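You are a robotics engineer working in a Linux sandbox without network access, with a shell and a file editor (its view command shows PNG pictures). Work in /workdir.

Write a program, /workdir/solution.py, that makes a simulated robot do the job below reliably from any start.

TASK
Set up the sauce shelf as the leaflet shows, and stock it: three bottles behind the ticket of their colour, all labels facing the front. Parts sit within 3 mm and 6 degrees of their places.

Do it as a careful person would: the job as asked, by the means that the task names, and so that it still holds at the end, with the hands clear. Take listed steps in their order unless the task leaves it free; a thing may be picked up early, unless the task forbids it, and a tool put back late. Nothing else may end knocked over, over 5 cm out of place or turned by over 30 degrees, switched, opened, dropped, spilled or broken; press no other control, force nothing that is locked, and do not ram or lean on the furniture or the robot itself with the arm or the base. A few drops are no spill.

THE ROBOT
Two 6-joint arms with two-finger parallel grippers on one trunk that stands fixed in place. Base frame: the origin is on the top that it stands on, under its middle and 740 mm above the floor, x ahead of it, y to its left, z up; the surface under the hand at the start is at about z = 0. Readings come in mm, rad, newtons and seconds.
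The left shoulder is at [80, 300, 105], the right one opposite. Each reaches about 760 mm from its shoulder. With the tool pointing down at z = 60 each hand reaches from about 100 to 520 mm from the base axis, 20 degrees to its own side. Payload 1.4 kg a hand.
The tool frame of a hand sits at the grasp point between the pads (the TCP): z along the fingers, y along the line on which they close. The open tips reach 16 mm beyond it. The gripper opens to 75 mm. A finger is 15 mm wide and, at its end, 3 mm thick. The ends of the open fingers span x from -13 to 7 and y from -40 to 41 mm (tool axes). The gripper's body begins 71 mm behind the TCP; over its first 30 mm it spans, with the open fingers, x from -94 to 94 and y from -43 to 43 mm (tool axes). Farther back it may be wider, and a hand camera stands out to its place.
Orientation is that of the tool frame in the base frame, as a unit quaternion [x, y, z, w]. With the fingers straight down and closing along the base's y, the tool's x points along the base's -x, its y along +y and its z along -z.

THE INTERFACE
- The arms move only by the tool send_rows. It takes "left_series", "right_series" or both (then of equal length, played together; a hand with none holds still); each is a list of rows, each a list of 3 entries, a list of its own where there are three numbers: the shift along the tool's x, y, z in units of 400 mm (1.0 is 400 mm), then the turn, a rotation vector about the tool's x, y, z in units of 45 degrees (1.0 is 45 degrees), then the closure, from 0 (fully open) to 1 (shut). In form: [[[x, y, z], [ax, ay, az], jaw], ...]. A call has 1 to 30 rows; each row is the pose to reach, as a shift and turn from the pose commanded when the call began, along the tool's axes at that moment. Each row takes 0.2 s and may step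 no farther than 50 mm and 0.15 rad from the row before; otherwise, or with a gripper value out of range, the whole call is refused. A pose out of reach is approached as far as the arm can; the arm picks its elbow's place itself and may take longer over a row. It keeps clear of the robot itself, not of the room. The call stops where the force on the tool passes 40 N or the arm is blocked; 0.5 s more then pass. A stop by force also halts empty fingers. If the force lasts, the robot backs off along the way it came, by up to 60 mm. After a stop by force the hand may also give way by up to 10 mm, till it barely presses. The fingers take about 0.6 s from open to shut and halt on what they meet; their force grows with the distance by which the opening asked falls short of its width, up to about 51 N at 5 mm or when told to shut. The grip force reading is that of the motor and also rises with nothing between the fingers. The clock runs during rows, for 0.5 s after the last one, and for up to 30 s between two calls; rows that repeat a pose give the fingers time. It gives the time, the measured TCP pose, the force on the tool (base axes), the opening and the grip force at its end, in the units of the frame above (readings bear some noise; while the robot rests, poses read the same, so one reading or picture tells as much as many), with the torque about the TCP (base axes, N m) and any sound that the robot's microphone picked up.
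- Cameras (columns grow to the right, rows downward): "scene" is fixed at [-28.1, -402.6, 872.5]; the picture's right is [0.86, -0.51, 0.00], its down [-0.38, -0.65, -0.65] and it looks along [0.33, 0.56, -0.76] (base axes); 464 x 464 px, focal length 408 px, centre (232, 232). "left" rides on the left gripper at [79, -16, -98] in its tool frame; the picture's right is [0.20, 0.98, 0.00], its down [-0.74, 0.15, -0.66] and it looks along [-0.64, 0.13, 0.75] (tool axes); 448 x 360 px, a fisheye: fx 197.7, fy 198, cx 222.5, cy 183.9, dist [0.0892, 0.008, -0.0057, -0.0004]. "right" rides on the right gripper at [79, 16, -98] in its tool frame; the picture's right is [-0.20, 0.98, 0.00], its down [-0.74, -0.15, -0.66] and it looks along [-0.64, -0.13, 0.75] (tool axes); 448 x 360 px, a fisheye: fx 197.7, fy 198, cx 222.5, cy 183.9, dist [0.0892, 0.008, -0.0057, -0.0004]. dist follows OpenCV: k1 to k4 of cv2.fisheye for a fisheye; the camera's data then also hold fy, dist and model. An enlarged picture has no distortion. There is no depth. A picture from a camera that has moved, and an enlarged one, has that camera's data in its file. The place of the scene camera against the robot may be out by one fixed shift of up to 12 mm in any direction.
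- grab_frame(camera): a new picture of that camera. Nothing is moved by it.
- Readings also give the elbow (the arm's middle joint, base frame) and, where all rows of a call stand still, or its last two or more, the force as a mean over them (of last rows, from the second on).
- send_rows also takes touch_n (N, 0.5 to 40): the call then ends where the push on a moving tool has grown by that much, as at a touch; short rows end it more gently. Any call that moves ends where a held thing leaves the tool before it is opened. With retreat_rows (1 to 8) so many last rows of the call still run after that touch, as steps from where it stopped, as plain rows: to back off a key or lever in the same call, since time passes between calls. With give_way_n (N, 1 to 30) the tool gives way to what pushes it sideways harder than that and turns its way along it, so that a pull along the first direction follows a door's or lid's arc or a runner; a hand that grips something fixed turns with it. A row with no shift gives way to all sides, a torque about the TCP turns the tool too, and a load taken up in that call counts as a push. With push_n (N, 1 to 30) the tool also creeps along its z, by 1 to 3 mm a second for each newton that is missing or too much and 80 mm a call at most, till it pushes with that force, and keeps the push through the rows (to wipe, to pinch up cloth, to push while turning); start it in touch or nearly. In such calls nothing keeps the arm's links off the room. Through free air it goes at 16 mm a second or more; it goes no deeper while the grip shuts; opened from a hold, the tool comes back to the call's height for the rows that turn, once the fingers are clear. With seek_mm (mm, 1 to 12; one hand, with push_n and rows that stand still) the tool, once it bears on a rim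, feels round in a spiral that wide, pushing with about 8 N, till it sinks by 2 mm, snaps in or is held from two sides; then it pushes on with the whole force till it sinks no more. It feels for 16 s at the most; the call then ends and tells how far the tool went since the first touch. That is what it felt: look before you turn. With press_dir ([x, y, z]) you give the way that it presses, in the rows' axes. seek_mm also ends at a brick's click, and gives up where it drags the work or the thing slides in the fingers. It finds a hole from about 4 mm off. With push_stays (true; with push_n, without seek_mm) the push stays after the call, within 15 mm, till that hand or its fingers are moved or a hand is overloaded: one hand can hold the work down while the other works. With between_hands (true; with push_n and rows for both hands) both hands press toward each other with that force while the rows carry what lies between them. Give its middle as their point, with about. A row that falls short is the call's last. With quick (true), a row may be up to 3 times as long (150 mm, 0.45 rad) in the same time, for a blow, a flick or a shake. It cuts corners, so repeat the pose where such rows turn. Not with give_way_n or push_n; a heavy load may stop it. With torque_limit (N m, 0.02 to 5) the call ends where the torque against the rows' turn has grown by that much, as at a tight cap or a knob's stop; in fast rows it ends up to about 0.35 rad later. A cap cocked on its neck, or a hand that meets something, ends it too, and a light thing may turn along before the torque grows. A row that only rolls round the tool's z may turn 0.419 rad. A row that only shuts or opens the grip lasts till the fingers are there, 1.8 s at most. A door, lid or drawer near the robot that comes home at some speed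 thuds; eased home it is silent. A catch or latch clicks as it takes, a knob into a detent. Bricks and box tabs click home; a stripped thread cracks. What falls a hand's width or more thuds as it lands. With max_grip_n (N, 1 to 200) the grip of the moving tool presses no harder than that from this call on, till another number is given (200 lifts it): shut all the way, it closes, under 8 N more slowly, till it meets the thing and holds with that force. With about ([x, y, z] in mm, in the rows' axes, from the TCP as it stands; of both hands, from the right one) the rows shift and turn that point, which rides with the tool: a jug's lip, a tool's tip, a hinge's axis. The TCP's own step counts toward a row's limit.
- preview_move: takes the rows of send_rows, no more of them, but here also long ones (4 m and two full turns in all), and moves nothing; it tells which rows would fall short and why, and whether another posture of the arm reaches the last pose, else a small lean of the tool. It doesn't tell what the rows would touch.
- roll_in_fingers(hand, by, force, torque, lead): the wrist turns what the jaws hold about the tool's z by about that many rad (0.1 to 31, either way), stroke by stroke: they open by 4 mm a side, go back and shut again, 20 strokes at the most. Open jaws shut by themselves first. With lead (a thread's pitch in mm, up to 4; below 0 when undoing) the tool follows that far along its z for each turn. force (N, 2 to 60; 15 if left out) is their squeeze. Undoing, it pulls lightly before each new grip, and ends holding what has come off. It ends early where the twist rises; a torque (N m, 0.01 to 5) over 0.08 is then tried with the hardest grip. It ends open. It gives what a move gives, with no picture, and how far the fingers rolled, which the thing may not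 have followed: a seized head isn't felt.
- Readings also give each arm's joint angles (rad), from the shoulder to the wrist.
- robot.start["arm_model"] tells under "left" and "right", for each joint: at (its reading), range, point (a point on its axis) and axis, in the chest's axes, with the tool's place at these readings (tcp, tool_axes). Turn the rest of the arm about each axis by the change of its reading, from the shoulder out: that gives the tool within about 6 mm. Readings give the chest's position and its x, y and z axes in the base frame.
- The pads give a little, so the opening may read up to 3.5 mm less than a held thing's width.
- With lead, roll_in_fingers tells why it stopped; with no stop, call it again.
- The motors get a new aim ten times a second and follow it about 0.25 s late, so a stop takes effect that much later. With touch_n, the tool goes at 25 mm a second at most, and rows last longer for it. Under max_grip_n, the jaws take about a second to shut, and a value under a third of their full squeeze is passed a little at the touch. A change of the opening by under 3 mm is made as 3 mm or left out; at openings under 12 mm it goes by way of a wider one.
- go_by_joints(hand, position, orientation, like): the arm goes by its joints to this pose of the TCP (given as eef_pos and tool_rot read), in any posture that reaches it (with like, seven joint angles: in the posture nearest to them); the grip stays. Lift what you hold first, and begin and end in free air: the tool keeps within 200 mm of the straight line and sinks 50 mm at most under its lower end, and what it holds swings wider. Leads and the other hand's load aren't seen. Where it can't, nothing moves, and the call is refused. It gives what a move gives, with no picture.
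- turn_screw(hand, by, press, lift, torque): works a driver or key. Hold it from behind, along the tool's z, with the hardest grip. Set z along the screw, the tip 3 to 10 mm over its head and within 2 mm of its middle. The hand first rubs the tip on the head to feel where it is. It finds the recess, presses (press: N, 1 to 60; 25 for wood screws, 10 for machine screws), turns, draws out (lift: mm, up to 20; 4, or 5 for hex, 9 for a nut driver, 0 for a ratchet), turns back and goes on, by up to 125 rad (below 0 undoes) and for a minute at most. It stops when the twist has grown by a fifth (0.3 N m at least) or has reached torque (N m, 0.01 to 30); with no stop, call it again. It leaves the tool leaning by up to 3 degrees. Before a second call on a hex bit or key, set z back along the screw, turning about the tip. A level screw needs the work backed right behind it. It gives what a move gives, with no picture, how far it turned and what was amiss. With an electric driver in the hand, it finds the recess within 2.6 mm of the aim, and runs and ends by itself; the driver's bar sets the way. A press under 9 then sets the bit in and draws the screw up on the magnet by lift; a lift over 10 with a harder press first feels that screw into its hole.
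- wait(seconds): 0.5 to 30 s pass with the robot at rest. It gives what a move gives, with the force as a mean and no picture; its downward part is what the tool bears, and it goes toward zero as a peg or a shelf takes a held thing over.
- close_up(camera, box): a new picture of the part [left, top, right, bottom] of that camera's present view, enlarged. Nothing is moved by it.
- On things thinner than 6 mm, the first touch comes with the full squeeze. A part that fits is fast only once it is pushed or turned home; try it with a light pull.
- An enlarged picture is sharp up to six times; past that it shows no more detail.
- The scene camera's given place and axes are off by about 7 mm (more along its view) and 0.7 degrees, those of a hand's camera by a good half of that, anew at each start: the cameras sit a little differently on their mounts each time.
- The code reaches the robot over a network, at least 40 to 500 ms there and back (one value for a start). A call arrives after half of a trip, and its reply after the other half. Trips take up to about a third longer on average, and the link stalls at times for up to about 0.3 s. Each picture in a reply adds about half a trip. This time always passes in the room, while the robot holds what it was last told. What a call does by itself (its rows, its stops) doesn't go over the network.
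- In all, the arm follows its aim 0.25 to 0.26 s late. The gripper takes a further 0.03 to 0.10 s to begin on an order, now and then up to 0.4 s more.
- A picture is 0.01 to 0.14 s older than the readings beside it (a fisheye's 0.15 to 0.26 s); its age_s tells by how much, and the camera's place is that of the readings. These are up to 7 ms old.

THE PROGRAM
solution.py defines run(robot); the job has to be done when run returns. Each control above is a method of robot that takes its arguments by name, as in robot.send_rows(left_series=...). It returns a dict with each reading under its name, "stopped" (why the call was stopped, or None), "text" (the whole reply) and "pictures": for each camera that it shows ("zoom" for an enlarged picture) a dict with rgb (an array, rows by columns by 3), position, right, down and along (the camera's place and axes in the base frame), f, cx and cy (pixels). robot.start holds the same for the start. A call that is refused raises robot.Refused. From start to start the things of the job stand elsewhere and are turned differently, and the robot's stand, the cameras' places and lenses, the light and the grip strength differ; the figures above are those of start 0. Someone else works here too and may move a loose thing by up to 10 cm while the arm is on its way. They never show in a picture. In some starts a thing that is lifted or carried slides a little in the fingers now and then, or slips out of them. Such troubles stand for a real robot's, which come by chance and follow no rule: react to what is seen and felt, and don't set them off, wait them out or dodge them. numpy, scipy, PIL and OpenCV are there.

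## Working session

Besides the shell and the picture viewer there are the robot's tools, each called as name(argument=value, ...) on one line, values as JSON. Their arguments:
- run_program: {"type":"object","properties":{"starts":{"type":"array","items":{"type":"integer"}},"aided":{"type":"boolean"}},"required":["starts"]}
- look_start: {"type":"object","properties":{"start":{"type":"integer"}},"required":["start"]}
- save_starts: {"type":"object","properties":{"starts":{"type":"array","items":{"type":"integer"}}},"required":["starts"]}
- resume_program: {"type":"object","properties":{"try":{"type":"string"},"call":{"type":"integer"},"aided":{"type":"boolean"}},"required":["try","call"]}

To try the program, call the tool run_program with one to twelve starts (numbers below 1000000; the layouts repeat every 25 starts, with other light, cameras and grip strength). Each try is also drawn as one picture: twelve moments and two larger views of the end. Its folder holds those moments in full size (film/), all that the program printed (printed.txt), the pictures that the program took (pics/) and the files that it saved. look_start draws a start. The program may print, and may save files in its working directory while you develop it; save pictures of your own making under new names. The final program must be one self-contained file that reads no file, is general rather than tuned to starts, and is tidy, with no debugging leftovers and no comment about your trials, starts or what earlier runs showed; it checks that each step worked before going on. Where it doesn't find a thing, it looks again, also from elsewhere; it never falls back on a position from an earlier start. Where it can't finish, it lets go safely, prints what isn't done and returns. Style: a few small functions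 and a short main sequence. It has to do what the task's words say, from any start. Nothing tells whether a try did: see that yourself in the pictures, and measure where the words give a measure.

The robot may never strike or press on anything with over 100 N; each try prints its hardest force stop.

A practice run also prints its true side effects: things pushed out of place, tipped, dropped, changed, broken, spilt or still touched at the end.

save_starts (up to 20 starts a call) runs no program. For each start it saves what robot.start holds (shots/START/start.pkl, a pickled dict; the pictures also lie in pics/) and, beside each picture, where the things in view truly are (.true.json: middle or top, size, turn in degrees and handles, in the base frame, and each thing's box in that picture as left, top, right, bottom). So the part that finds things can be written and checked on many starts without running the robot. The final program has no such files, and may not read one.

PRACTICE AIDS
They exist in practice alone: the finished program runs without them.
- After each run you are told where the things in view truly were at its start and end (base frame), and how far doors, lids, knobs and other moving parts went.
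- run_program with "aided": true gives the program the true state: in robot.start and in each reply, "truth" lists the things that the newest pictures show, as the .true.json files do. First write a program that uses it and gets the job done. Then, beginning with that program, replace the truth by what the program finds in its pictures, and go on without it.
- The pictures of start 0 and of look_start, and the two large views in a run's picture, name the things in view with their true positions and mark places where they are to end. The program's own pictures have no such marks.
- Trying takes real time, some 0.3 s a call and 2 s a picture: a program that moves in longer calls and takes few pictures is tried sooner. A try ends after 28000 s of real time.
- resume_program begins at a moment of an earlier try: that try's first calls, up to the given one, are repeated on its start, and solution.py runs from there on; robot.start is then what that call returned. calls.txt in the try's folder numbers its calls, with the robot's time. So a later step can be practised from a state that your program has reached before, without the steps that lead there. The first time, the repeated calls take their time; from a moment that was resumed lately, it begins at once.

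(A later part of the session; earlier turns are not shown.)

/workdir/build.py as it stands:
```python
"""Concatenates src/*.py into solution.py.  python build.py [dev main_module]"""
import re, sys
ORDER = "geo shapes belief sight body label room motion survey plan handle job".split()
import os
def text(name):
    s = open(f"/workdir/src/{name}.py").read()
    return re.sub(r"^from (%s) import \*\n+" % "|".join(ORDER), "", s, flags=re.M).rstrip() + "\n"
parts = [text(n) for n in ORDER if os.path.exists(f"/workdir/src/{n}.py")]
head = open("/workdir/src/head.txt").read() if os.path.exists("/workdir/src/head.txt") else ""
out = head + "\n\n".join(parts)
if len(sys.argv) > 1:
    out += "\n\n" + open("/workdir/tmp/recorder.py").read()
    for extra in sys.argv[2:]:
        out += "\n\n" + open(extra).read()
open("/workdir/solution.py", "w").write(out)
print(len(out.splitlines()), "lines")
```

```bash
cd /workdir; cat src/job.py
```

```text
from handle import *

Goal = namedtuple("Goal", "name places")


def on_deck(cell, name, x, y, *yaws):
    return Goal(name, [Place(cell.deck, flat(x, y, rad(yaw), DECK_TOP)) for yaw in yaws])


def steps_of(cell):
    """The leaflet's steps; the goals within a step may be reached in any order."""
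    yield [on_deck(cell, "divider", x, DIVIDER_Y, -90, 90) for x in DIVIDER_X]
    yield [on_deck(cell, "board", 0, BOARD_Y, 0, 180)]
    yield [Goal("header", [Place(board, flat(0, 0, np.pi * (board.local[0, 0] < 0), 2 * BOARD.boxes[0, 5] - POCKET))
                           for board in cell.named("board")])]
    yield [on_deck(cell, "fence", 0, FENCE_Y, 0, 180)]
    yield [on_deck(cell, colour + " ticket", x, TICKET_Y, 0) for colour, x in LANES.items()]
    for y in ROWS_Y:
        yield [on_deck(cell, colour + " bottle", x, y, 0) for colour, x in LANES.items()]


def fills(thing, goal, mm=20.0, degrees=180.0):
    return thing.shape.name == goal.name and any(
        thing.parent is place.parent and not moved(place.local, thing.on_parent, mm, degrees) for place in goal.places)


def sits_well(thing, goal):
    """Whether a thing fills a goal; one that has been set there again and again may sit less exactly."""
    leeway = max(1, thing.placings, 2 * thing.done)
    return fills(thing, goal, leeway * (4.5 if is_round(thing.shape) else 2.8), leeway * 5.0)


def unfilled(cell, goals):
    return [goal for goal in goals if not any(sits_well(thing, goal) for thing in cell.things)]


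def loads_of(cell):
    return [arm.held for arm in cell.arms.values() if arm.held]


def candidates(cell, goal):
    """The things that could fill a goal: one in a hand, else one nearly there, else one that is on its way."""
    things = cell.named(goal.name)
    if loads_of(cell):
        return [t for t in things if t in loads_of(cell)]
    spare = [t for t in things if not t.done and (t.parent is not cell.deck or kind(t) != "divider")]
    return [t for t in things if fills(t, goal)] or [t for t in spare if t.relays or t.parent is cell.deck] or spare


def find_label(cell, bottle):
    """Looks at a bottle from one side after another until its label has been read."""
    point = middle_of(bottle)
    for angle in rad([0, 70, -70, 130, -130, 180]):
        arm, side = nearest_arm(cell, point - [0, 80, 0]), turn(2, angle)[:, 0]

        def liking(Q, rays):
            return rays @ side - 3 * abs(rays[:, 2] + 0.6) + 2 * in_sight(cell, point, point - 200 * rays, bottle)

        if not bottle.labelled and look_from(cell, arm, point, 200, liking):
            glance(cell, arm, bottle)


def choose(cell, goals, luck):
    """The thing to move next and its legs. A load that can't go on goes back."""
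    options = []
    if goals[0].name.endswith("bottle") and not loads_of(cell):
        search_bottles(cell, [])
    for goal in goals:
        for thing in candidates(cell, goal):
            if is_round(thing.shape) and not isinstance(thing.parent, Arm):
                find_label(cell, thing)
            options.append((thing, plan(cell, thing, goal.places, thing.relays < 3, luck)))
    if not any(legs for _, legs in options):
        options = [(thing, plan(cell, thing, [thing.home], False)) for thing in loads_of(cell)]
    options = [(thing, legs) for thing, legs in options if legs]
    if not options:
        raise Setback(f"no way was found to bring the {goals[0].name} to its place")
    return max(options, key=lambda option: worth(option[1]) + option[0].relays)


def find_dropped(cell, arm):
    """Looks for a load that has left the fingers."""
    thing, arm.held = arm.held, None
    if is_round(thing.shape):
        x, y, _ = at(inv(cell.deck.T), thing.T[:3, 3])
        thing.put(cell.deck, flat(x, y, 0, DECK_TOP), spread((8, 12, 0.5), (0.1, 0.1, 1)))
        thing.labelled = False
        if max(abs(x), abs(y)) > 110 or not look_at(cell, arm, thing):
            thing.put(None, flat(*thing.T[:2, 3], 0), on_bench(20, 1))
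            find_again(cell, thing)
        return
    thing.put(*thing.home, SEATED)
    if not look_at(cell, arm, thing):
        cell.remove(thing)


def back_off(cell, arm):
    """Takes a hand up and out of whatever it has met."""
    if not arm.held:
        grip(cell, arm, np.clip(arm.gap + 12, arm.opening, 75))
    if room_of(cell, arm)(arm.q[None])[0] < 6:
        heights = [h for h in (45, 30, 15) if arm.ik(raised(arm.T, h))[1] > 0]
        glide(cell, arm, raised(arm.T, max(heights, default=5)), mm=8.0)


def recover(cell, trouble):
    """Gets the arms clear after a setback, and finds out where things are now."""
    print("Setback:", trouble)
    for arm in sorted(cell.arms.values(), key=lambda arm: arm.held is not None):
        with contextlib.suppress(Setback):
            back_off(cell, arm)
            if arm.held and not holding(arm):
                find_dropped(cell, arm)
            if not arm.held or isinstance(trouble, Missing):
                park(cell, arm)
    if isinstance(trouble, Missing):
        with contextlib.suppress(Setback):
            find_again(cell, trouble.thing)


def persist(cell, action, tries):
    """Does something; after a setback it gets clear and tries again. The action is told how often it has failed."""
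    for setbacks in range(tries):
        try:
            return action(setbacks)
        except Setback as trouble:
            recover(cell, trouble)
            if setbacks == tries - 1:
                raise


def advance(cell, goals, setbacks):
    """Moves one thing to its goal, or toward it."""
    if unfilled(cell, goals):
        thing, legs = choose(cell, unfilled(cell, goals), min(0.2 * setbacks, 0.6))
        try:
            move(cell, thing, legs)
        except Setback:
            thing.setbacks += thing in loads_of(cell)
            raise
        thing.setbacks = 0
        thing.relays += len(legs) > 1 or legs[0].put.place is thing.home
        if any(fills(thing, goal) for goal in goals):
            thing.placings += 1
            if not any(sits_well(thing, goal) for goal in goals):
                look_at(cell, legs[0].put.arm, thing)


def set_up(cell):
    """Takes the leaflet's steps in their order, each until it is seen to be done."""
    for goals in steps_of(cell):
        for _ in range(10 * len(goals)):
            persist(cell, lambda setbacks: advance(cell, goals, setbacks), 7)
        if unfilled(cell, goals):
            raise Setback(f"the {unfilled(cell, goals)[0].name} does not stay in its place")
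        for thing in cell.things:
            thing.done |= any(fills(thing, goal) for goal in goals)


def leans(cell, board, header):
    """Looks at the board from the side; tells whether it leans in its slots."""
    point, side = at(cell.deck.T, (0, BOARD_Y, 120)), cell.deck.T[:3, 0]
    arm = nearest_arm(cell, point)
    if look_from(cell, arm, point, 300, lambda Q, rays: 2 * abs(rays @ side) - 3 * abs(rays @ cell.deck.T[:3, 1])):
        view_block(cell, arm, cell.deck)
        picture = cell.zoom(arm.side, np.vstack([corners_of(cell.deck), corners_of(header)]))
        if cell.locate(picture, cell.deck):
            board.doubt(spread(0, (2, 0, 0)))
            cell.locate(picture, board, whole=True)
    return abs(at(inv(cell.deck.T), middle_of(header))[1] - BOARD_Y) > 1.8


def straighten(cell, setbacks):
    """Sets the board upright by its header, if it has come to lean."""
    (board,), (header,) = cell.named("board"), cell.named("header")
    for _ in range(3):
        if not leans(cell, board, header):
            return
        holds = [h for arm in cell.arms.values() for h in holds_at(cell, header, place_of(header), arm, GRASPS["header"], False)]
        hold = max(holds, key=lambda hold: hold.ease * cell.rng.uniform(0.6 ** setbacks, 1))
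        if not hold.ease:
            raise Setback("the header is out of reach")
        park(cell, cell.other(hold.arm))
        go_and_see(cell, header, hold)
        close_on(cell, header, hold)
        lean = at(inv(cell.deck.T), hold.arm.T[:3, 3])[1] - BOARD_Y
        settle(cell, hold.arm, pose(-lean * cell.deck.T[:3, 1]) @ hold.arm.T, [(0, 0, 0)])
        board.put(cell.deck, board.local, SEATED)
        open_and_leave(cell, header, hold)


def review(cell):
    """Looks the shelf over from two sides."""
    point = at(cell.deck.T, (0, 0, 100))
    for angle in (-0.6, 0.6):
        arm, ahead = nearest_arm(cell, point), cell.deck.T[:3, :3] @ turn(2, angle)[:, 1]
        if look_from(cell, arm, point, 280, lambda Q, rays: 2 * rays @ ahead - rays[:, 2]) and view_block(cell, arm, cell.deck):
            picture = cell.zoom(arm.side, np.vstack([corners_of(thing) for thing in cell.family(cell.deck)]))
            for thing in cell.family(cell.deck)[1:]:
                glance(cell, arm, thing, picture)


def lay_down(cell, arm):
    """Puts a load back; failing that, lowers it as far as there is room and lets go."""
    with contextlib.suppress(Setback):
        for leg in plan(cell, arm.held, [arm.held.home], False):
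            put_down(cell, leg.put)
    if arm.held:
        Q, margin = arm.ik(np.array([raised(arm.T, height) for height in range(0, -300, -5)]))
        follow(cell, arm, Q[:max(1, np.argmin((margin > 0) & (room_of(cell, arm)(Q) > -3)))], 8.0)
        cell.remove(arm.held)
        arm.held = None
        grip(cell, arm, arm.gap + 12)
        back_off(cell, arm)


def stand_down(cell):
    """Ends with both hands empty and clear, and tells what is not done."""
    for arm in sorted(cell.arms.values(), key=lambda arm: arm.held is None):
        with contextlib.suppress(Setback):
            if arm.held:
                lay_down(cell, arm)
            park(cell, arm)
    left = [goal.name for goals in steps_of(cell) for goal in unfilled(cell, goals)]
    print("Not in place: " + ", ".join(left) if left else "The shelf is set up and stocked.")


def run(robot):
    cell = Cell(robot)
    try:
        for arm in cell.arms.values():
            rise(cell, arm)
        persist(cell, lambda setbacks: survey(cell), 3)
        set_up(cell)
        persist(cell, lambda setbacks: straighten(cell, setbacks), 3)
        review(cell)
        set_up(cell)
    except Setback as trouble:
        print("Given up:", trouble)
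    stand_down(cell)
```

```bash
cd /workdir; cat src/handle.py
```

```text
from plan import *

CLOSING = spread((0.5, 2.0, 0.5), (2.0, 0.5, 2.0))
SLIDE = spread((5.0, 0.2, 5.0), (0.3, 4.0, 0.3))
SHOVED = np.diag(spread((6, 6, 0), (0, 0, 2.5)))
UNSEATED = np.diag(spread((0.5, 0.5, 4.0), (2.0, 2.0, 0.2)))
BESIDE = sorted(itertools.product((0, 2.5, -2.5, 5, -5), (0, 0.8, -0.8, 1.6, -1.6)), key=lambda p: np.hypot(p[0], 3.3 * p[1]))


class Missing(Setback):
    """A thing, or the block that it sits on, is not seen where it was."""

    def __init__(self, thing):
        while isinstance(thing.parent, Frame):
            thing = thing.parent
        super().__init__(f"the {thing.shape.name} is not where it was")
        self.thing = thing


def in_tool_axes(thing, sigma):
    """A doubt about a held thing that is given in the axes of the tool."""
    return adjoint(inv(thing.on_parent)) * sigma


def slack_of(thing):
    """How a thing may have shifted unseen."""
    if isinstance(thing.parent, Arm):
        return in_tool_axes(thing, SLIDE)
    return SHOVED if is_round(thing.shape) or not thing.parent else UNSEATED


def glance(cell, arm, thing, picture=None):
    """Locates a thing in an enlarged picture; tells whether it was found."""
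    picture = picture or cell.zoom(arm.side, corners_of(thing))
    found = cell.locate(picture, thing, slack=slack_of(thing), count=14)
    if found and is_round(thing.shape):
        read_label(cell, picture, thing)
    return found


def view_block(cell, arm, block):
    """Locates a thing with all that sits on it in a whole picture."""
    return cell.locate(cell.snap(arm.side), block, whole=True, slack=slack_of(block))


def look_at(cell, arm, thing):
    """Looks at a thing from above; tells whether it is there."""
    if not look_from(cell, arm, middle_of(thing), 240):
        return False
    if thing.parent:
        view_block(cell, arm, thing.parent)
    return glance(cell, arm, thing)


def moved(before, now, mm, degrees):
    off = untwist(inv(before) @ now)
    return norm(off[:3]) > mm or norm(off[3:]) > rad(degrees)


def holding(arm):
    """Whether the fingers stand as far apart as the grasp asks; on a cap they may rest on the shoulder at first."""
    width = arm.grasp.width
    return max(width - 4.5, 1.2) < arm.gap < width + (6.0 if width > 30 else 2.5)


def go_and_see(cell, thing, hold):
    """Takes the open hand to just outside a thing, and makes sure of where that is."""
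    arm, planned = hold.arm, thing.T
    arm.opening = opening_for(thing, hold.grasp, False)
    travel(cell, arm, arm.ik(planned @ hold.outside)[0])
    sure = isinstance(thing.parent, Arm) or thing.parent and view_block(cell, arm, thing.parent)
    if not glance(cell, arm, thing) and not sure:
        if not look_at(cell, arm, thing):
            raise Missing(thing)
        travel(cell, arm, arm.ik(planned @ hold.outside)[0])
    if moved(planned, thing.T, 14, 12):
        raise Setback(f"the {thing.shape.name} has moved")


def close_on(cell, thing, hold):
    arm, tool = hold.arm, thing.T @ hold.grasp.tool
    glide(cell, arm, thing.T @ hold.outside, tool, mm=10.0)
    settle(cell, arm, tool, within=2.0, tries=2)
    arm.grasp = hold.grasp
    grip(cell, arm, 0)
    if not holding(arm):
        grip(cell, arm, opening_for(thing, hold.grasp, False))
        glide(cell, arm, thing.T @ hold.outside)
        raise Setback(f"the fingers did not close well on the {thing.shape.name}")


def pick_up(cell, thing, hold):
    """Takes hold of a thing; returns where it was."""
    go_and_see(cell, thing, hold)
    close_on(cell, thing, hold)
    arm, start = hold.arm, thing.T
    if not isinstance(thing.parent, Arm):
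        thing.home = place_of(thing)
    arm.held = thing
    thing.move_onto(arm)
    # The pads centre the thing between them and lay it flat.
    thing.doubt(in_tool_axes(thing, CLOSING))
    centred = twist(untwist(thing.local @ hold.grasp.tool) * [1, 0, 1, 0, 1, 0]) @ inv(hold.grasp.tool)
    cell.belief.pin(arm, thing, centred, (adjoint(centred) / spread(0.4, 0.5)[:, None])[1::2])
    return start


def lift_out(cell, arm, start, hold):
    """Draws the load out of its place; if it jams, it is set back."""
    thing = arm.held
    steps = start @ hold.way[::-1] @ inv(thing.on_parent)
    for T in steps[1:-1]:
        glide(cell, arm, T, mm=7.0)
        if T[2, 3] - arm.T[2, 3] > 5:
            nudge(cell, arm, T)
        if T[2, 3] - arm.T[2, 3] > 5:
            glide(cell, arm, steps[0], mm=7.0)
            let_go(cell, hold)
            raise Setback(f"the {thing.shape.name} jams")
    glide(cell, arm, steps[-1])


def tool_for(arm, hold, height, beside=(0, 0)):
    """The tool's pose that has its load so high over its place, leaning as on its way."""
    foot = pose(feet_of(arm.held).mean(0))
    steps = inv(foot) @ hold.way[::-1] @ foot
    lean = np.interp(height, steps[:, 2, 3], np.arcsin(steps[:, 2, 1]))
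    return pose_of(hold.place) @ foot @ pose((*beside, height), turn(0, lean)) @ inv(foot) @ inv(arm.held.on_parent)


def feet_off(thing, place):
    """How far the thing's feet are from where they belong, in the axes of the place."""
    return carry(inv(pose_of(place)) @ thing.T, feet_of(thing)) - feet_of(thing)


def look_at_feet(cell, hold, *eyes):
    """Locates the load and what it goes onto in one picture from each of these arms."""
    thing, parent, feet = hold.arm.held, hold.place.parent, feet_of(hold.arm.held)
    around = feet.mean(0) + [(x, y, z) for x in (-55, 55) for y in (-35, 35) for z in (0, -15)]
    points = np.vstack([feet, feet + (0, 0, 118 if is_round(thing.shape) else 45), around])
    for arm in eyes:
        picture = cell.zoom(arm.side, np.vstack([carry(T, points) for T in (thing.T, pose_of(hold.place))]))
        cell.locate(picture, parent, whole=True, slack=UNSEATED if parent.parent else None, count=12)
        glance(cell, arm, thing, picture)


def watch(cell, arm, hold):
    """Takes the free arm to where its camera sees the face of the other's load; tells whether it got there."""
    thing, parent = hold.arm.held, hold.place.parent
    point, across = at(thing.T, 3 * UP), thing.T[:3, 1]

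    def liking(Q, rays):
        return 3 * abs(rays @ across) + 2 * in_sight(cell, point, point - 200 * rays, thing)

    return look_from(cell, arm, point, 220, liking) and view_block(cell, arm, parent.parent or parent)


def lower(cell, arm, hold, start, end):
    """Shifts the command down the load's way; the soft joints turn what is left of it into a light push."""
    Q = arm.ik(np.array([tool_for(arm, hold, height) for height in np.linspace(start, end, 3 + int(abs(start - end) / 3))]))[0]
    play(cell, arm, arm.command + Q[1:] - Q[0])


def insert(cell, arm, hold):
    """Lowers a plate into its slots, or the header onto the board; if it bears on the rim, it is tried again."""
    thing, depth, trim, eyes = arm.held, depth_at(arm.held, hold.place), 0.0, [arm]
    hover, top = depth + 2.5, depth + min(14, hold.way[0, 2, 3] - depth + 2)
    clear = [step for step in hold.way if at(step, feet_of(thing).mean(0))[2] > feet_of(thing)[0, 2] + depth]
    glide(cell, arm, *pose_of(hold.place) @ np.array(clear) @ inv(thing.on_parent), mm=10.0)
    for attempt, beside in enumerate(BESIDE[:1] * 4 + BESIDE):
        if attempt == 2 * (thing.shape is not HEADER) and watch(cell, cell.other(arm), hold):
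            eyes.append(cell.other(arm))
            look_at_feet(cell, hold, *eyes)
        for again in range(3):
            trim = swoop(cell, arm, tool_for(arm, hold, top, beside), tool_for(arm, hold, hover, beside), trim)
            if not again and (attempt < 5 or attempt % 4 == 0):
                look_at_feet(cell, hold, *eyes)
            if (abs(feet_off(thing, hold.place) - (*beside, hover)) < (1.2, 0.6, 2.2)).all():
                break
        lower(cell, arm, hold, feet_off(thing, hold.place)[:, 2].max(), depth - 9)
        if feet_off(thing, hold.place)[:, 2].max() < depth - 4.5:
            lower(cell, arm, hold, depth - 9, -2.0)
            look_at_feet(cell, hold, *eyes)
            if (abs(feet_off(thing, hold.place)) < (4, 3, 0.45 * depth)).all():
                return park(cell, cell.other(arm))
            glide(cell, arm, *(tool_for(arm, hold, height) for height in (depth - 7, hover + 4)), mm=7.0)
    raise Setback(f"the {thing.shape.name} did not go in")


def enter_lane(cell, arm, hold):
    """Takes a bottle down past the rims of its lane; if it lands on one, it is raised and aimed farther back."""
    thing = arm.held
    for back in (0, 1.5, 3):
        over, low = pose_of(hold.place) @ pose((0, back, 0)) @ hold.way[1:3] @ inv(thing.on_parent)
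        glide(cell, arm, over, mm=10.0)
        settle(cell, arm, over, carry(thing.on_parent, feet_of(thing)), within=1.5)
        glide(cell, arm, over @ twist(0.6 * untwist(inv(over) @ low)), mm=8.0)
        if feet_off(thing, hold.place)[:, 2].mean() < 35.5:
            return glide(cell, arm, *pose_of(hold.place) @ hold.way[2:-1] @ inv(thing.on_parent), mm=10.0)
        look_at_feet(cell, hold, arm)
    raise Setback(f"the {thing.shape.name} did not get into its lane")


def aim(cell, arm, hold):
    """Brings a bottle in its lane to just over its place."""
    trim = 0.0
    for attempt in range(5):
        beside = (0, 0 if attempt else hold.way[-2, 1, 3])
        trim = swoop(cell, arm, tool_for(arm, hold, 9, beside), tool_for(arm, hold, 4, beside), trim)
        if attempt < 2:
            look_at_feet(cell, hold, arm)
        if (abs(feet_off(arm.held, hold.place).mean(0) - (0, 0, 4)) < (1.3, 1.0, 3)).all():
            return


def stand(cell, arm, hold):
    """Lowers a bottle until it stands."""
    thing = arm.held
    if hold.place.parent:
        enter_lane(cell, arm, hold)
        aim(cell, arm, hold)
    else:
        glide(cell, arm, tool_for(arm, hold, 14), mm=10.0)
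    lower(cell, arm, hold, min(feet_off(thing, hold.place)[:, 2].mean(), 15), -4.0 if hold.place.parent else -7.0)
    if feet_off(thing, hold.place)[:, 2].mean() > 9:
        raise Setback(f"the {thing.shape.name} did not come down")


def bring_over(cell, hold):
    """Carries the load to where its way into a place starts, and looks at it there."""
    arm, thing, parent = hold.arm, hold.arm.held, hold.place.parent
    planned, before = pose_of(hold.place), thing.on_parent
    travel(cell, arm, arm.ik(planned @ hold.way[0] @ inv(before))[0])
    if parent and not view_block(cell, arm, parent):
        if view_block(cell, arm, parent.parent or parent) is False and not thing.setbacks:
            raise Missing(parent)
    glance(cell, arm, thing)
    if not holding(arm) or moved(before, thing.on_parent, 14, 10) or moved(planned, pose_of(hold.place), 14, 6):
        raise Setback(f"the {thing.shape.name} or its place has shifted")


def open_and_leave(cell, thing, hold):
    arm = hold.arm
    outside = arm.T @ inv(hold.grasp.tool) @ hold.outside
    arm.held = None
    play(cell, arm, [arm.read])
    grip(cell, arm, opening_for(thing, hold.grasp, True))
    glide(cell, arm, outside, mm=10.0)


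def let_go(cell, hold):
    """Leaves the load in its place and looks at how it sits."""
    arm, thing, place = hold.arm, hold.arm.held, hold.place
    if is_round(thing.shape):
        local = inv(place.parent.T) @ thing.T if place.parent else thing.T
        thing.put(place.parent, flat(*local[:2, 3], yaw_of(local), place.local[2, 3]), spread((1.5, 1.5, 0.5), (0.1, 0.1, 1.5)))
    else:
        thing.put(*place, spread((0.5, 0.5, 0.3), (2.0, 0.2, 0.3)))
    open_and_leave(cell, thing, hold)
    if place.parent:
        cell.locate(cell.snap(arm.side), place.parent)
    glance(cell, arm, thing)


def put_down(cell, hold):
    """Sets the load in its place."""
    bring_over(cell, hold)
    (stand if is_round(hold.arm.held.shape) else insert)(cell, hold.arm, hold)
    let_go(cell, hold)


def move(cell, thing, legs):
    """Carries out the first of the legs; if it ends in the air, the other hand takes the thing over."""
    pick, put = legs[0]
    park(cell, cell.other(pick.arm))
    if not pick.arm.held:
        lift_out(cell, pick.arm, pick_up(cell, thing, pick), pick)
    if len(legs) > 1 and kind(thing) not in ("bottle", "ticket"):
        bring_over(cell, put)
        pick_up(cell, thing, legs[1].pick)
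        open_and_leave(cell, thing, put)
        park(cell, put.arm)
    else:
        put_down(cell, put)
```

```bash
cd /workdir; python build.py dev; cd tmp; (timeout 560 python mock.py 0 > m0.txt 2>&1 &); timeout 560 python mock.py 3 > m1.txt 2>&1; tail -5 m0.txt m1.txt; cd ..; cat src/plan.py
```

```text
2382 lines
from survey import *

# A place is a pose on a parent (None is the bench). Grasps are poses of the tool on a thing, each with
# the width between the pads and the poses that the tool can back off to. A way is a list of poses
# that lead into a place, in its axes. A hold is a grasp at one place, and a leg joins two holds.
Place = namedtuple("Place", "parent local")
Grasp = namedtuple("Grasp", "tool width exits merit")
Hold = namedtuple("Hold", "ease arm grasp place outside way")
Leg = namedtuple("Leg", "pick put")


def kind(thing):
    return thing.shape.name.split()[-1]


def opening_for(thing, grasp, letting_go):
    return grasp.width + (7.0 if letting_go else 15.0) + 10 * (thing.shape is BOARD)


def feet_of(thing):
    """The points with which a thing first meets its place."""
    boxes = thing.shape.boxes
    boxes = boxes[boxes[:, 2] - boxes[:, 5] < (boxes[:, 2] - boxes[:, 5]).min() + 1]
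    return np.vstack([boxes[:, :3] + boxes[:, 3:6] * (side, 0, -1) for side in (-1, 1)])


def depth_at(thing, place):
    """How deep a thing sits in what it stands on."""
    if kind(thing) == "header" and place.parent:
        return POCKET if place.parent.shape is BOARD else RACK_TOP - place.local[2, 3]
    return -feet_of(thing)[0, 2]


def place_of(thing):
    return Place(thing.parent, thing.on_parent)


def pose_of(place):
    return place.parent.T @ place.local if place.parent else place.local


def trial_grasps(shape):
    """Rows of x, z, heading, lean, width and merit."""
    if is_round(shape):
        return [(0, 114, heading, lean, 2 * CAP_RADIUS, 1 - abs(lean - 25) / 300)
                for heading in range(0, 360, 10) for lean in (-30, -20, -10, 0, 10, 20, 30, 35, 40, 45, 50, 60)]
    half, thick, top = shape.boxes[0, 3:6] * [1, 2, 2]
    depths = {"header": (1, 6, 14, 26), "board": (10, 30, 55, 85, 110, 125)}.get(shape.name, (7,))
    by_faces = [(x * half, top - depth, heading, lean, thick, 1 - 0.3 * abs(x) - abs(lean - 15) / 400)
                for x in (-0.88, -0.6, -0.3, 0, 0.3, 0.6, 0.88) if abs(x) * half < half - 10
                for depth in depths for heading in (0, 180) for lean in range(-60, 101, 10)]
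    by_edges = [(0, top - depth, heading, lean, 2 * half, 0.4 + depth / 100)
                for depth in (0, 6) for heading in (-90, 90) for lean in (-10, 0, 10, 20)]
    return by_faces + by_edges * ("ticket" in shape.name)


def exit_along(shape, tool, direction):
    """Where the open hand is clear of a thing after moving that way, if it is not in its own way."""
    poses = pose(np.outer(np.arange(0.0, 125, 10), direction)) @ tool
    hand = np.vstack([PALM, BRACKET * [1, 0, 1, 1]])
    free = (distances(carry(poses, hand[:, :3]), np.eye(4), shape.boxes) - hand[:, 3]).min(1) > 8
    clear = distances(carry(poses, FINGER[:, :3] * [1, 0, 1]), np.eye(4), shape.boxes).min(1) > 10
    clear[:3] = False
    return poses[clear.argmax()] if clear.any() and free[:clear.argmax() + 1].all() else None


def grasps_for(shape):
    """The grasps in which the pads lie well on a thing and the rest of the hand is clear of it."""
    grasps = []
    for x, z, heading, lean, width, merit in trial_grasps(shape):
        tool = pose((x, 0, z), tool_axes(rad(heading), rad(lean)))
        exits = [exit_along(shape, tool, direction) for direction in (-tool[:3, 2], UP, (np.sign(x), 0, 0.2))]
        exits = [T for T in exits if T is not None]
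        if exits and distances(at(tool, (0, 0, 8))[None], np.eye(4), shape.boxes) < 1:
            grasps.append(Grasp(tool, width, np.array((exits * 3)[:3]), merit))
    return grasps


GRASPS = {shape.name: grasps_for(shape) for shape in (DIVIDER, FENCE, BOARD, HEADER, *TICKETS.values(), *BOTTLES.values())}


def load_room(cell, thing, poses):
    """How far a thing at each of these poses stays from the others."""
    points = carry(poses, outline(thing.shape))
    solids = [(t.T, t.shape.boxes) for t in cell.things if t is not thing] + list(cell.bounds.values())
    return np.min([distances(points, T, boxes).min(-1) for T, boxes in solids
                   if (abs(carry(inv(T), poses[:, :3, 3])[:, None] - boxes[:, :3]) < boxes[:, 3:6] + 220).all(2).any()]
                  + [np.full(len(poses), 99.0)], 0)


def way_of(thing, steps):
    """Poses from rows of how far a thing's foot is to the back and up, and how many degrees it leans."""
    foot, steps = pose(feet_of(thing).mean(0)), np.array(steps, float)
    return foot @ pose(np.c_[0 * steps[:, 0], steps[:, :2]], turn(0, rad(steps[:, 2]))) @ inv(foot)


def ways_to(cell, thing, place):
    """The ways into or out of a place that the thing fits through, each with its merit."""
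    depth, parent = depth_at(thing, place), place.parent.shape.name if place.parent else None
    aside = {"board": 14, "fence": -10, "ticket": -5, "header": -16}.get(kind(thing), 0) * np.sign(place.local[0, 0])
    if is_round(thing.shape) and parent:
        ways = [(merit - abs(tilt) / 60, [(-ahead - 15, 66, tilt), (-ahead, 55, tilt * (ahead > 20)),
                                          (-ahead, 10, tilt * ahead / 200), (-min(ahead, 4), 9, 0)])
                for merit, ahead in ((1.0, 24), (0.93, 48), (0.85, 95), (0.6, -1)) for tilt in (0, -12, 12)
                if place.local[1, 3] - ahead > ROWS_Y[-1] - 6]
    elif is_round(thing.shape):
        ways = [(1.0, [(0, 140, 0), (0, 14, 0)]), (0.9, [(0, 24, 0), (0, 14, 0)])]
    elif parent is None:
        return [(1.0, np.array([np.eye(4)] * 2))]
    else:
        ways = [(merit, [(aside * (parent != "rack"), depth + up, 0), (0, depth + min(up - 1, 14), 0)])
                for merit, up in ((1.0, 50), (0.96, 24), (0.88, 9))]
        # Tabs that are nearly out of their slots have room to lean.
        ways += [(0.9 - abs(tilt) / 25, [(0, depth + 11, 1.5 * tilt), (0, depth + 3, tilt), (0, depth - 7, 0.4 * tilt), (0, depth - 14, 0.1 * tilt)])
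                 for tilt in (-7, -3.5, -2, 2, 3.5, 7) if thing.shape is BOARD and (parent == "rack" or tilt * place.local[0, 0] < 3)]
    ways = [(merit, way_of(thing, [*steps, (0, 0, 0)])) for merit, steps in ways]
    least, checked = -3.5 if is_round(thing.shape) else 0.5, 2 if thing.shape is BOARD else -1
    return [(merit, way) for merit, way in ways if load_room(cell, thing, pose_of(place) @ way[:checked]).min() > least]


def reach_ease(arm, tools, exact=True):
    """How well the arm gets to tool poses; for exact work it should not be nearly straight."""
    Q, margin = arm.ik(tools)
    return np.minimum(ramp(margin, -0.02, 0.14), ramp(Q[..., 2], 0.5, 1.25).clip(0.12)) if exact else ramp(margin, -0.02, 0.06)


def holds_at(cell, thing, place, arm, grasps, letting_go, other_at=None):
    """For each grasp, how easily the hand gets at a thing in a place and moves it in or out."""
    T, ways, holds = pose_of(place), ways_to(cell, thing, place), []
    for _, alike in itertools.groupby(grasps, lambda grasp: grasp.width):
        alike = list(alike)
        tools, exits = np.array([g.tool for g in alike]), np.array([g.exits for g in alike]).swapaxes(0, 1)
        room = Room(cell, arm, opening_for(thing, alike[0], letting_go), skip=[thing],
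                    other_at=PARKED[cell.other(arm).side] if other_at is None else other_at)
        best = [Hold(0.0, arm, grasp, place, None, None) for grasp in alike]

        def ease_of(poses, so_far, exact):
            ease = np.minimum(so_far, reach_ease(arm, T @ poses, exact))
            ease[ease > 0] = np.minimum(ease[ease > 0], ramp(room(arm.ik(T @ poses[ease > 0])[0]), -2.0, 4.0))
            return ease

        for merit, way in ways:
            ease = np.array([merit * hold.grasp.merit > hold.ease for hold in best], float)
            for i, step in enumerate(way[::-1]):
                ease = ease_of(step @ tools, ease, i == 0 and way[0, 2, 2] > 0.9999)
            outside = pose(exits[..., :3, 3], way[0, :3, :3] @ exits[..., :3, :3])
            outs = np.array([ease_of(poses, ease, False) * (1 - 0.02 * i) for i, poses in enumerate(outside)])
            best = [max(hold, Hold(merit * hold.grasp.merit * outs[out, i], arm, hold.grasp, place, outside[out, i], way),
                        key=lambda hold: hold.ease) for i, (hold, out) in enumerate(zip(best, outs.argmax(0)))]
        holds += best
    return holds


def joints_at(hold, step):
    return hold.arm.ik(pose_of(hold.place) @ hold.way[step] @ hold.grasp.tool)[0]


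def worth(legs):
    """How promising a plan is: every hold should be easy, the last above all, and the ways few and short."""
    ease = np.sqrt(np.prod([hold.ease for leg in legs for hold in leg]) * legs[-1].put.ease) * 0.7 ** (len(legs) - 1)
    return ease and ease * (1 - sum(way_length(*(joints_at(hold, 0) for hold in leg)) for leg in legs) / 9000)


def has_route(cell, thing, leg):
    """Whether the arm can get from where the thing has been lifted to where it starts down."""
    arm, grasp = leg.pick.arm, leg.pick.grasp
    room = Room(cell, arm, grasp.width, Load(thing.shape, inv(grasp.tool)), [thing], PARKED[cell.other(arm).side])
    return route(room, *(joints_at(hold, 0) for hold in leg), cell.rng, (250,)) is not None


def some_of(cell, holds, count):
    """A varied choice among the better holds."""
    eases = np.array([hold.ease for hold in holds])
    return [holds[i] for i in sorted(np.argsort(-eases * cell.rng.uniform(0, 1, len(holds)) ** 2)[:count]) if eases[i] > 0]


def also_at(cell, thing, place, holds, letting_go, other_at=None):
    """The grasps of these holds at another place: pairs of the hold there and the hold that it came from."""
    return [pair for arm, own in ((arm, [h for h in holds if h.arm is arm]) for arm in cell.arms.values()) if own
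            for pair in zip(holds_at(cell, thing, place, arm, [h.grasp for h in own], letting_go, other_at), own)]


def best_at(cell, thing, place, holds, letting_go, other_at=None, luck=0.1):
    pairs = also_at(cell, thing, place, holds, letting_go, other_at)
    return max(pairs, key=lambda pair: pair[0].ease * pair[1].ease * cell.rng.uniform(1 - luck, 1))


def halfway_places(cell, thing):
    """Where a grasp could be changed: the bench for a bottle, a free slot for a ticket, else the air."""
    if kind(thing) == "ticket":
        slots = [(cell.holder, x, 0, HOLDER_TOP) for x in IN_HOLDER] + [(cell.deck, x, TICKET_Y, DECK_TOP) for x in LANES.values()]
        return [Place(parent, flat(x, y, yaw, z)) for parent, x, y, z in slots for yaw in (0, np.pi)
                if all(norm(at(parent.T, (x, y, z)) - t.T[:3, 3]) > 20 for t in cell.named("ticket") if t is not thing)]
    if is_round(thing.shape):
        spots = np.array([*itertools.product(np.arange(130, 520, 30.0), np.arange(-330, 560, 30.0), [0]), thing.T[:3, 3] * [1, 1, 0]])
        spots, tilts = spots[~taken_by(cell, 45, thing)(spots)], [0]
    else:
        spots, tilts = np.array(list(itertools.product((230, 300, 370), (-120, -40, 40, 120), (130, 170, 220)))), (-25, 0, 25)
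    turns = (turn(2, rad(np.arange(0, 360, 15)))[:, None] @ turn(1, rad(tilts))).reshape(-1, 3, 3)
    return [Place(None, T) for T in pose(spots[:, None], turns).reshape(-1, 4, 4)]


def relays(cell, thing, picks, puts):
    """Pairs of legs with a change of grasp between them."""
    picks, puts, places, found = some_of(cell, picks, 40), some_of(cell, puts, 40), halfway_places(cell, thing), []
    poses, in_air = np.array([pose_of(place) for place in places]), kind(thing) not in ("bottle", "ticket")
    promise = np.prod([np.max([h.ease * h.grasp.merit * reach_ease(h.arm, poses @ h.grasp.tool)
                               * reach_ease(h.arm, raised(poses @ h.grasp.tool, 50), False) for h in holds], 0)
                       for holds in (picks, puts)], 0)
    order = np.argsort(-promise * (cell.rng.uniform(0.8, 1, len(poses)) - norm(poses[:, :2, 3] - thing.T[:2, 3]) / 3000))[:1200]
    if in_air:
        order = order[load_room(cell, thing, poses[order]) > 35]
    for i in order[:70]:
        put, pick = best_at(cell, thing, places[i], picks, True, luck=0.8 if in_air else 0.1)
        if put.ease:
            onward = best_at(cell, thing, places[i], puts, False, joints_at(put, -1) if in_air else None)
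            if in_air and onward[0].ease:
                put, _ = best_at(cell, thing, places[i], [pick], True, joints_at(onward[0], -1))
            found.append([Leg(pick, put), Leg(*onward)])
        if sum(worth(legs) > 0.45 * promise.max() ** 0.75 for legs in found) > 3:
            break
    return found


def first_with_route(cell, thing, options, least=0.0):
    options = sorted((legs for legs in options if worth(legs) > least), key=worth, reverse=True)
    return next((legs for legs in options[:3] + options[3::6][:4] if all(has_route(cell, thing, leg) for leg in legs)), [])


def present_hold(arm):
    """The hold that an arm has on its load, which may have slid since it was taken."""
    tool, grasp = inv(arm.held.on_parent), arm.grasp
    grasp = grasp._replace(tool=tool, exits=tool @ inv(grasp.tool) @ grasp.exits)
    return Hold(1.0, arm, grasp, Place(None, arm.held.T), None, np.array([np.eye(4)] * 2))


def plan(cell, thing, places, may_relay=True, luck=0.0):
    """The legs that bring a thing to one of the places; none if no way is found. Luck varies the choice."""
    grasps = [g._replace(merit=g.merit * cell.rng.uniform(1 - luck, 1)) for g in GRASPS[thing.shape.name]]

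    def holds(place, letting_go):
        return [h for arm in cell.arms.values() for h in holds_at(cell, thing, place, arm, grasps, letting_go) if h.ease]

    picks = [present_hold(thing.parent)] if isinstance(thing.parent, Arm) else holds(place_of(thing), False)
    legs = first_with_route(cell, thing, [[Leg(pick, put)] for place in places for put, pick in also_at(cell, thing, place, picks, True)])
    least = worth(legs) * 0.5 ** thing.setbacks if legs else 0.0
    if not may_relay or least > 0.5:
        return legs
    sides = [(picks, [hold for place in places for hold in holds(place, True)])]
    if kind(thing) not in ("bottle", "ticket"):
        sides = [([h for h in picks if h.arm is arm], [h for h in sides[0][1] if h.arm is not arm]) for arm in cell.arms.values()]
    for these, those in sides:
        if these and those and 0.55 * max(hold.ease for hold in these) ** 0.5 * max(hold.ease for hold in those) > least:
            better = first_with_route(cell, thing, relays(cell, thing, these, those), least)
            legs, least = (better, worth(better)) if better else (legs, least)
    return legstail: option used in invalid context -- 5
```

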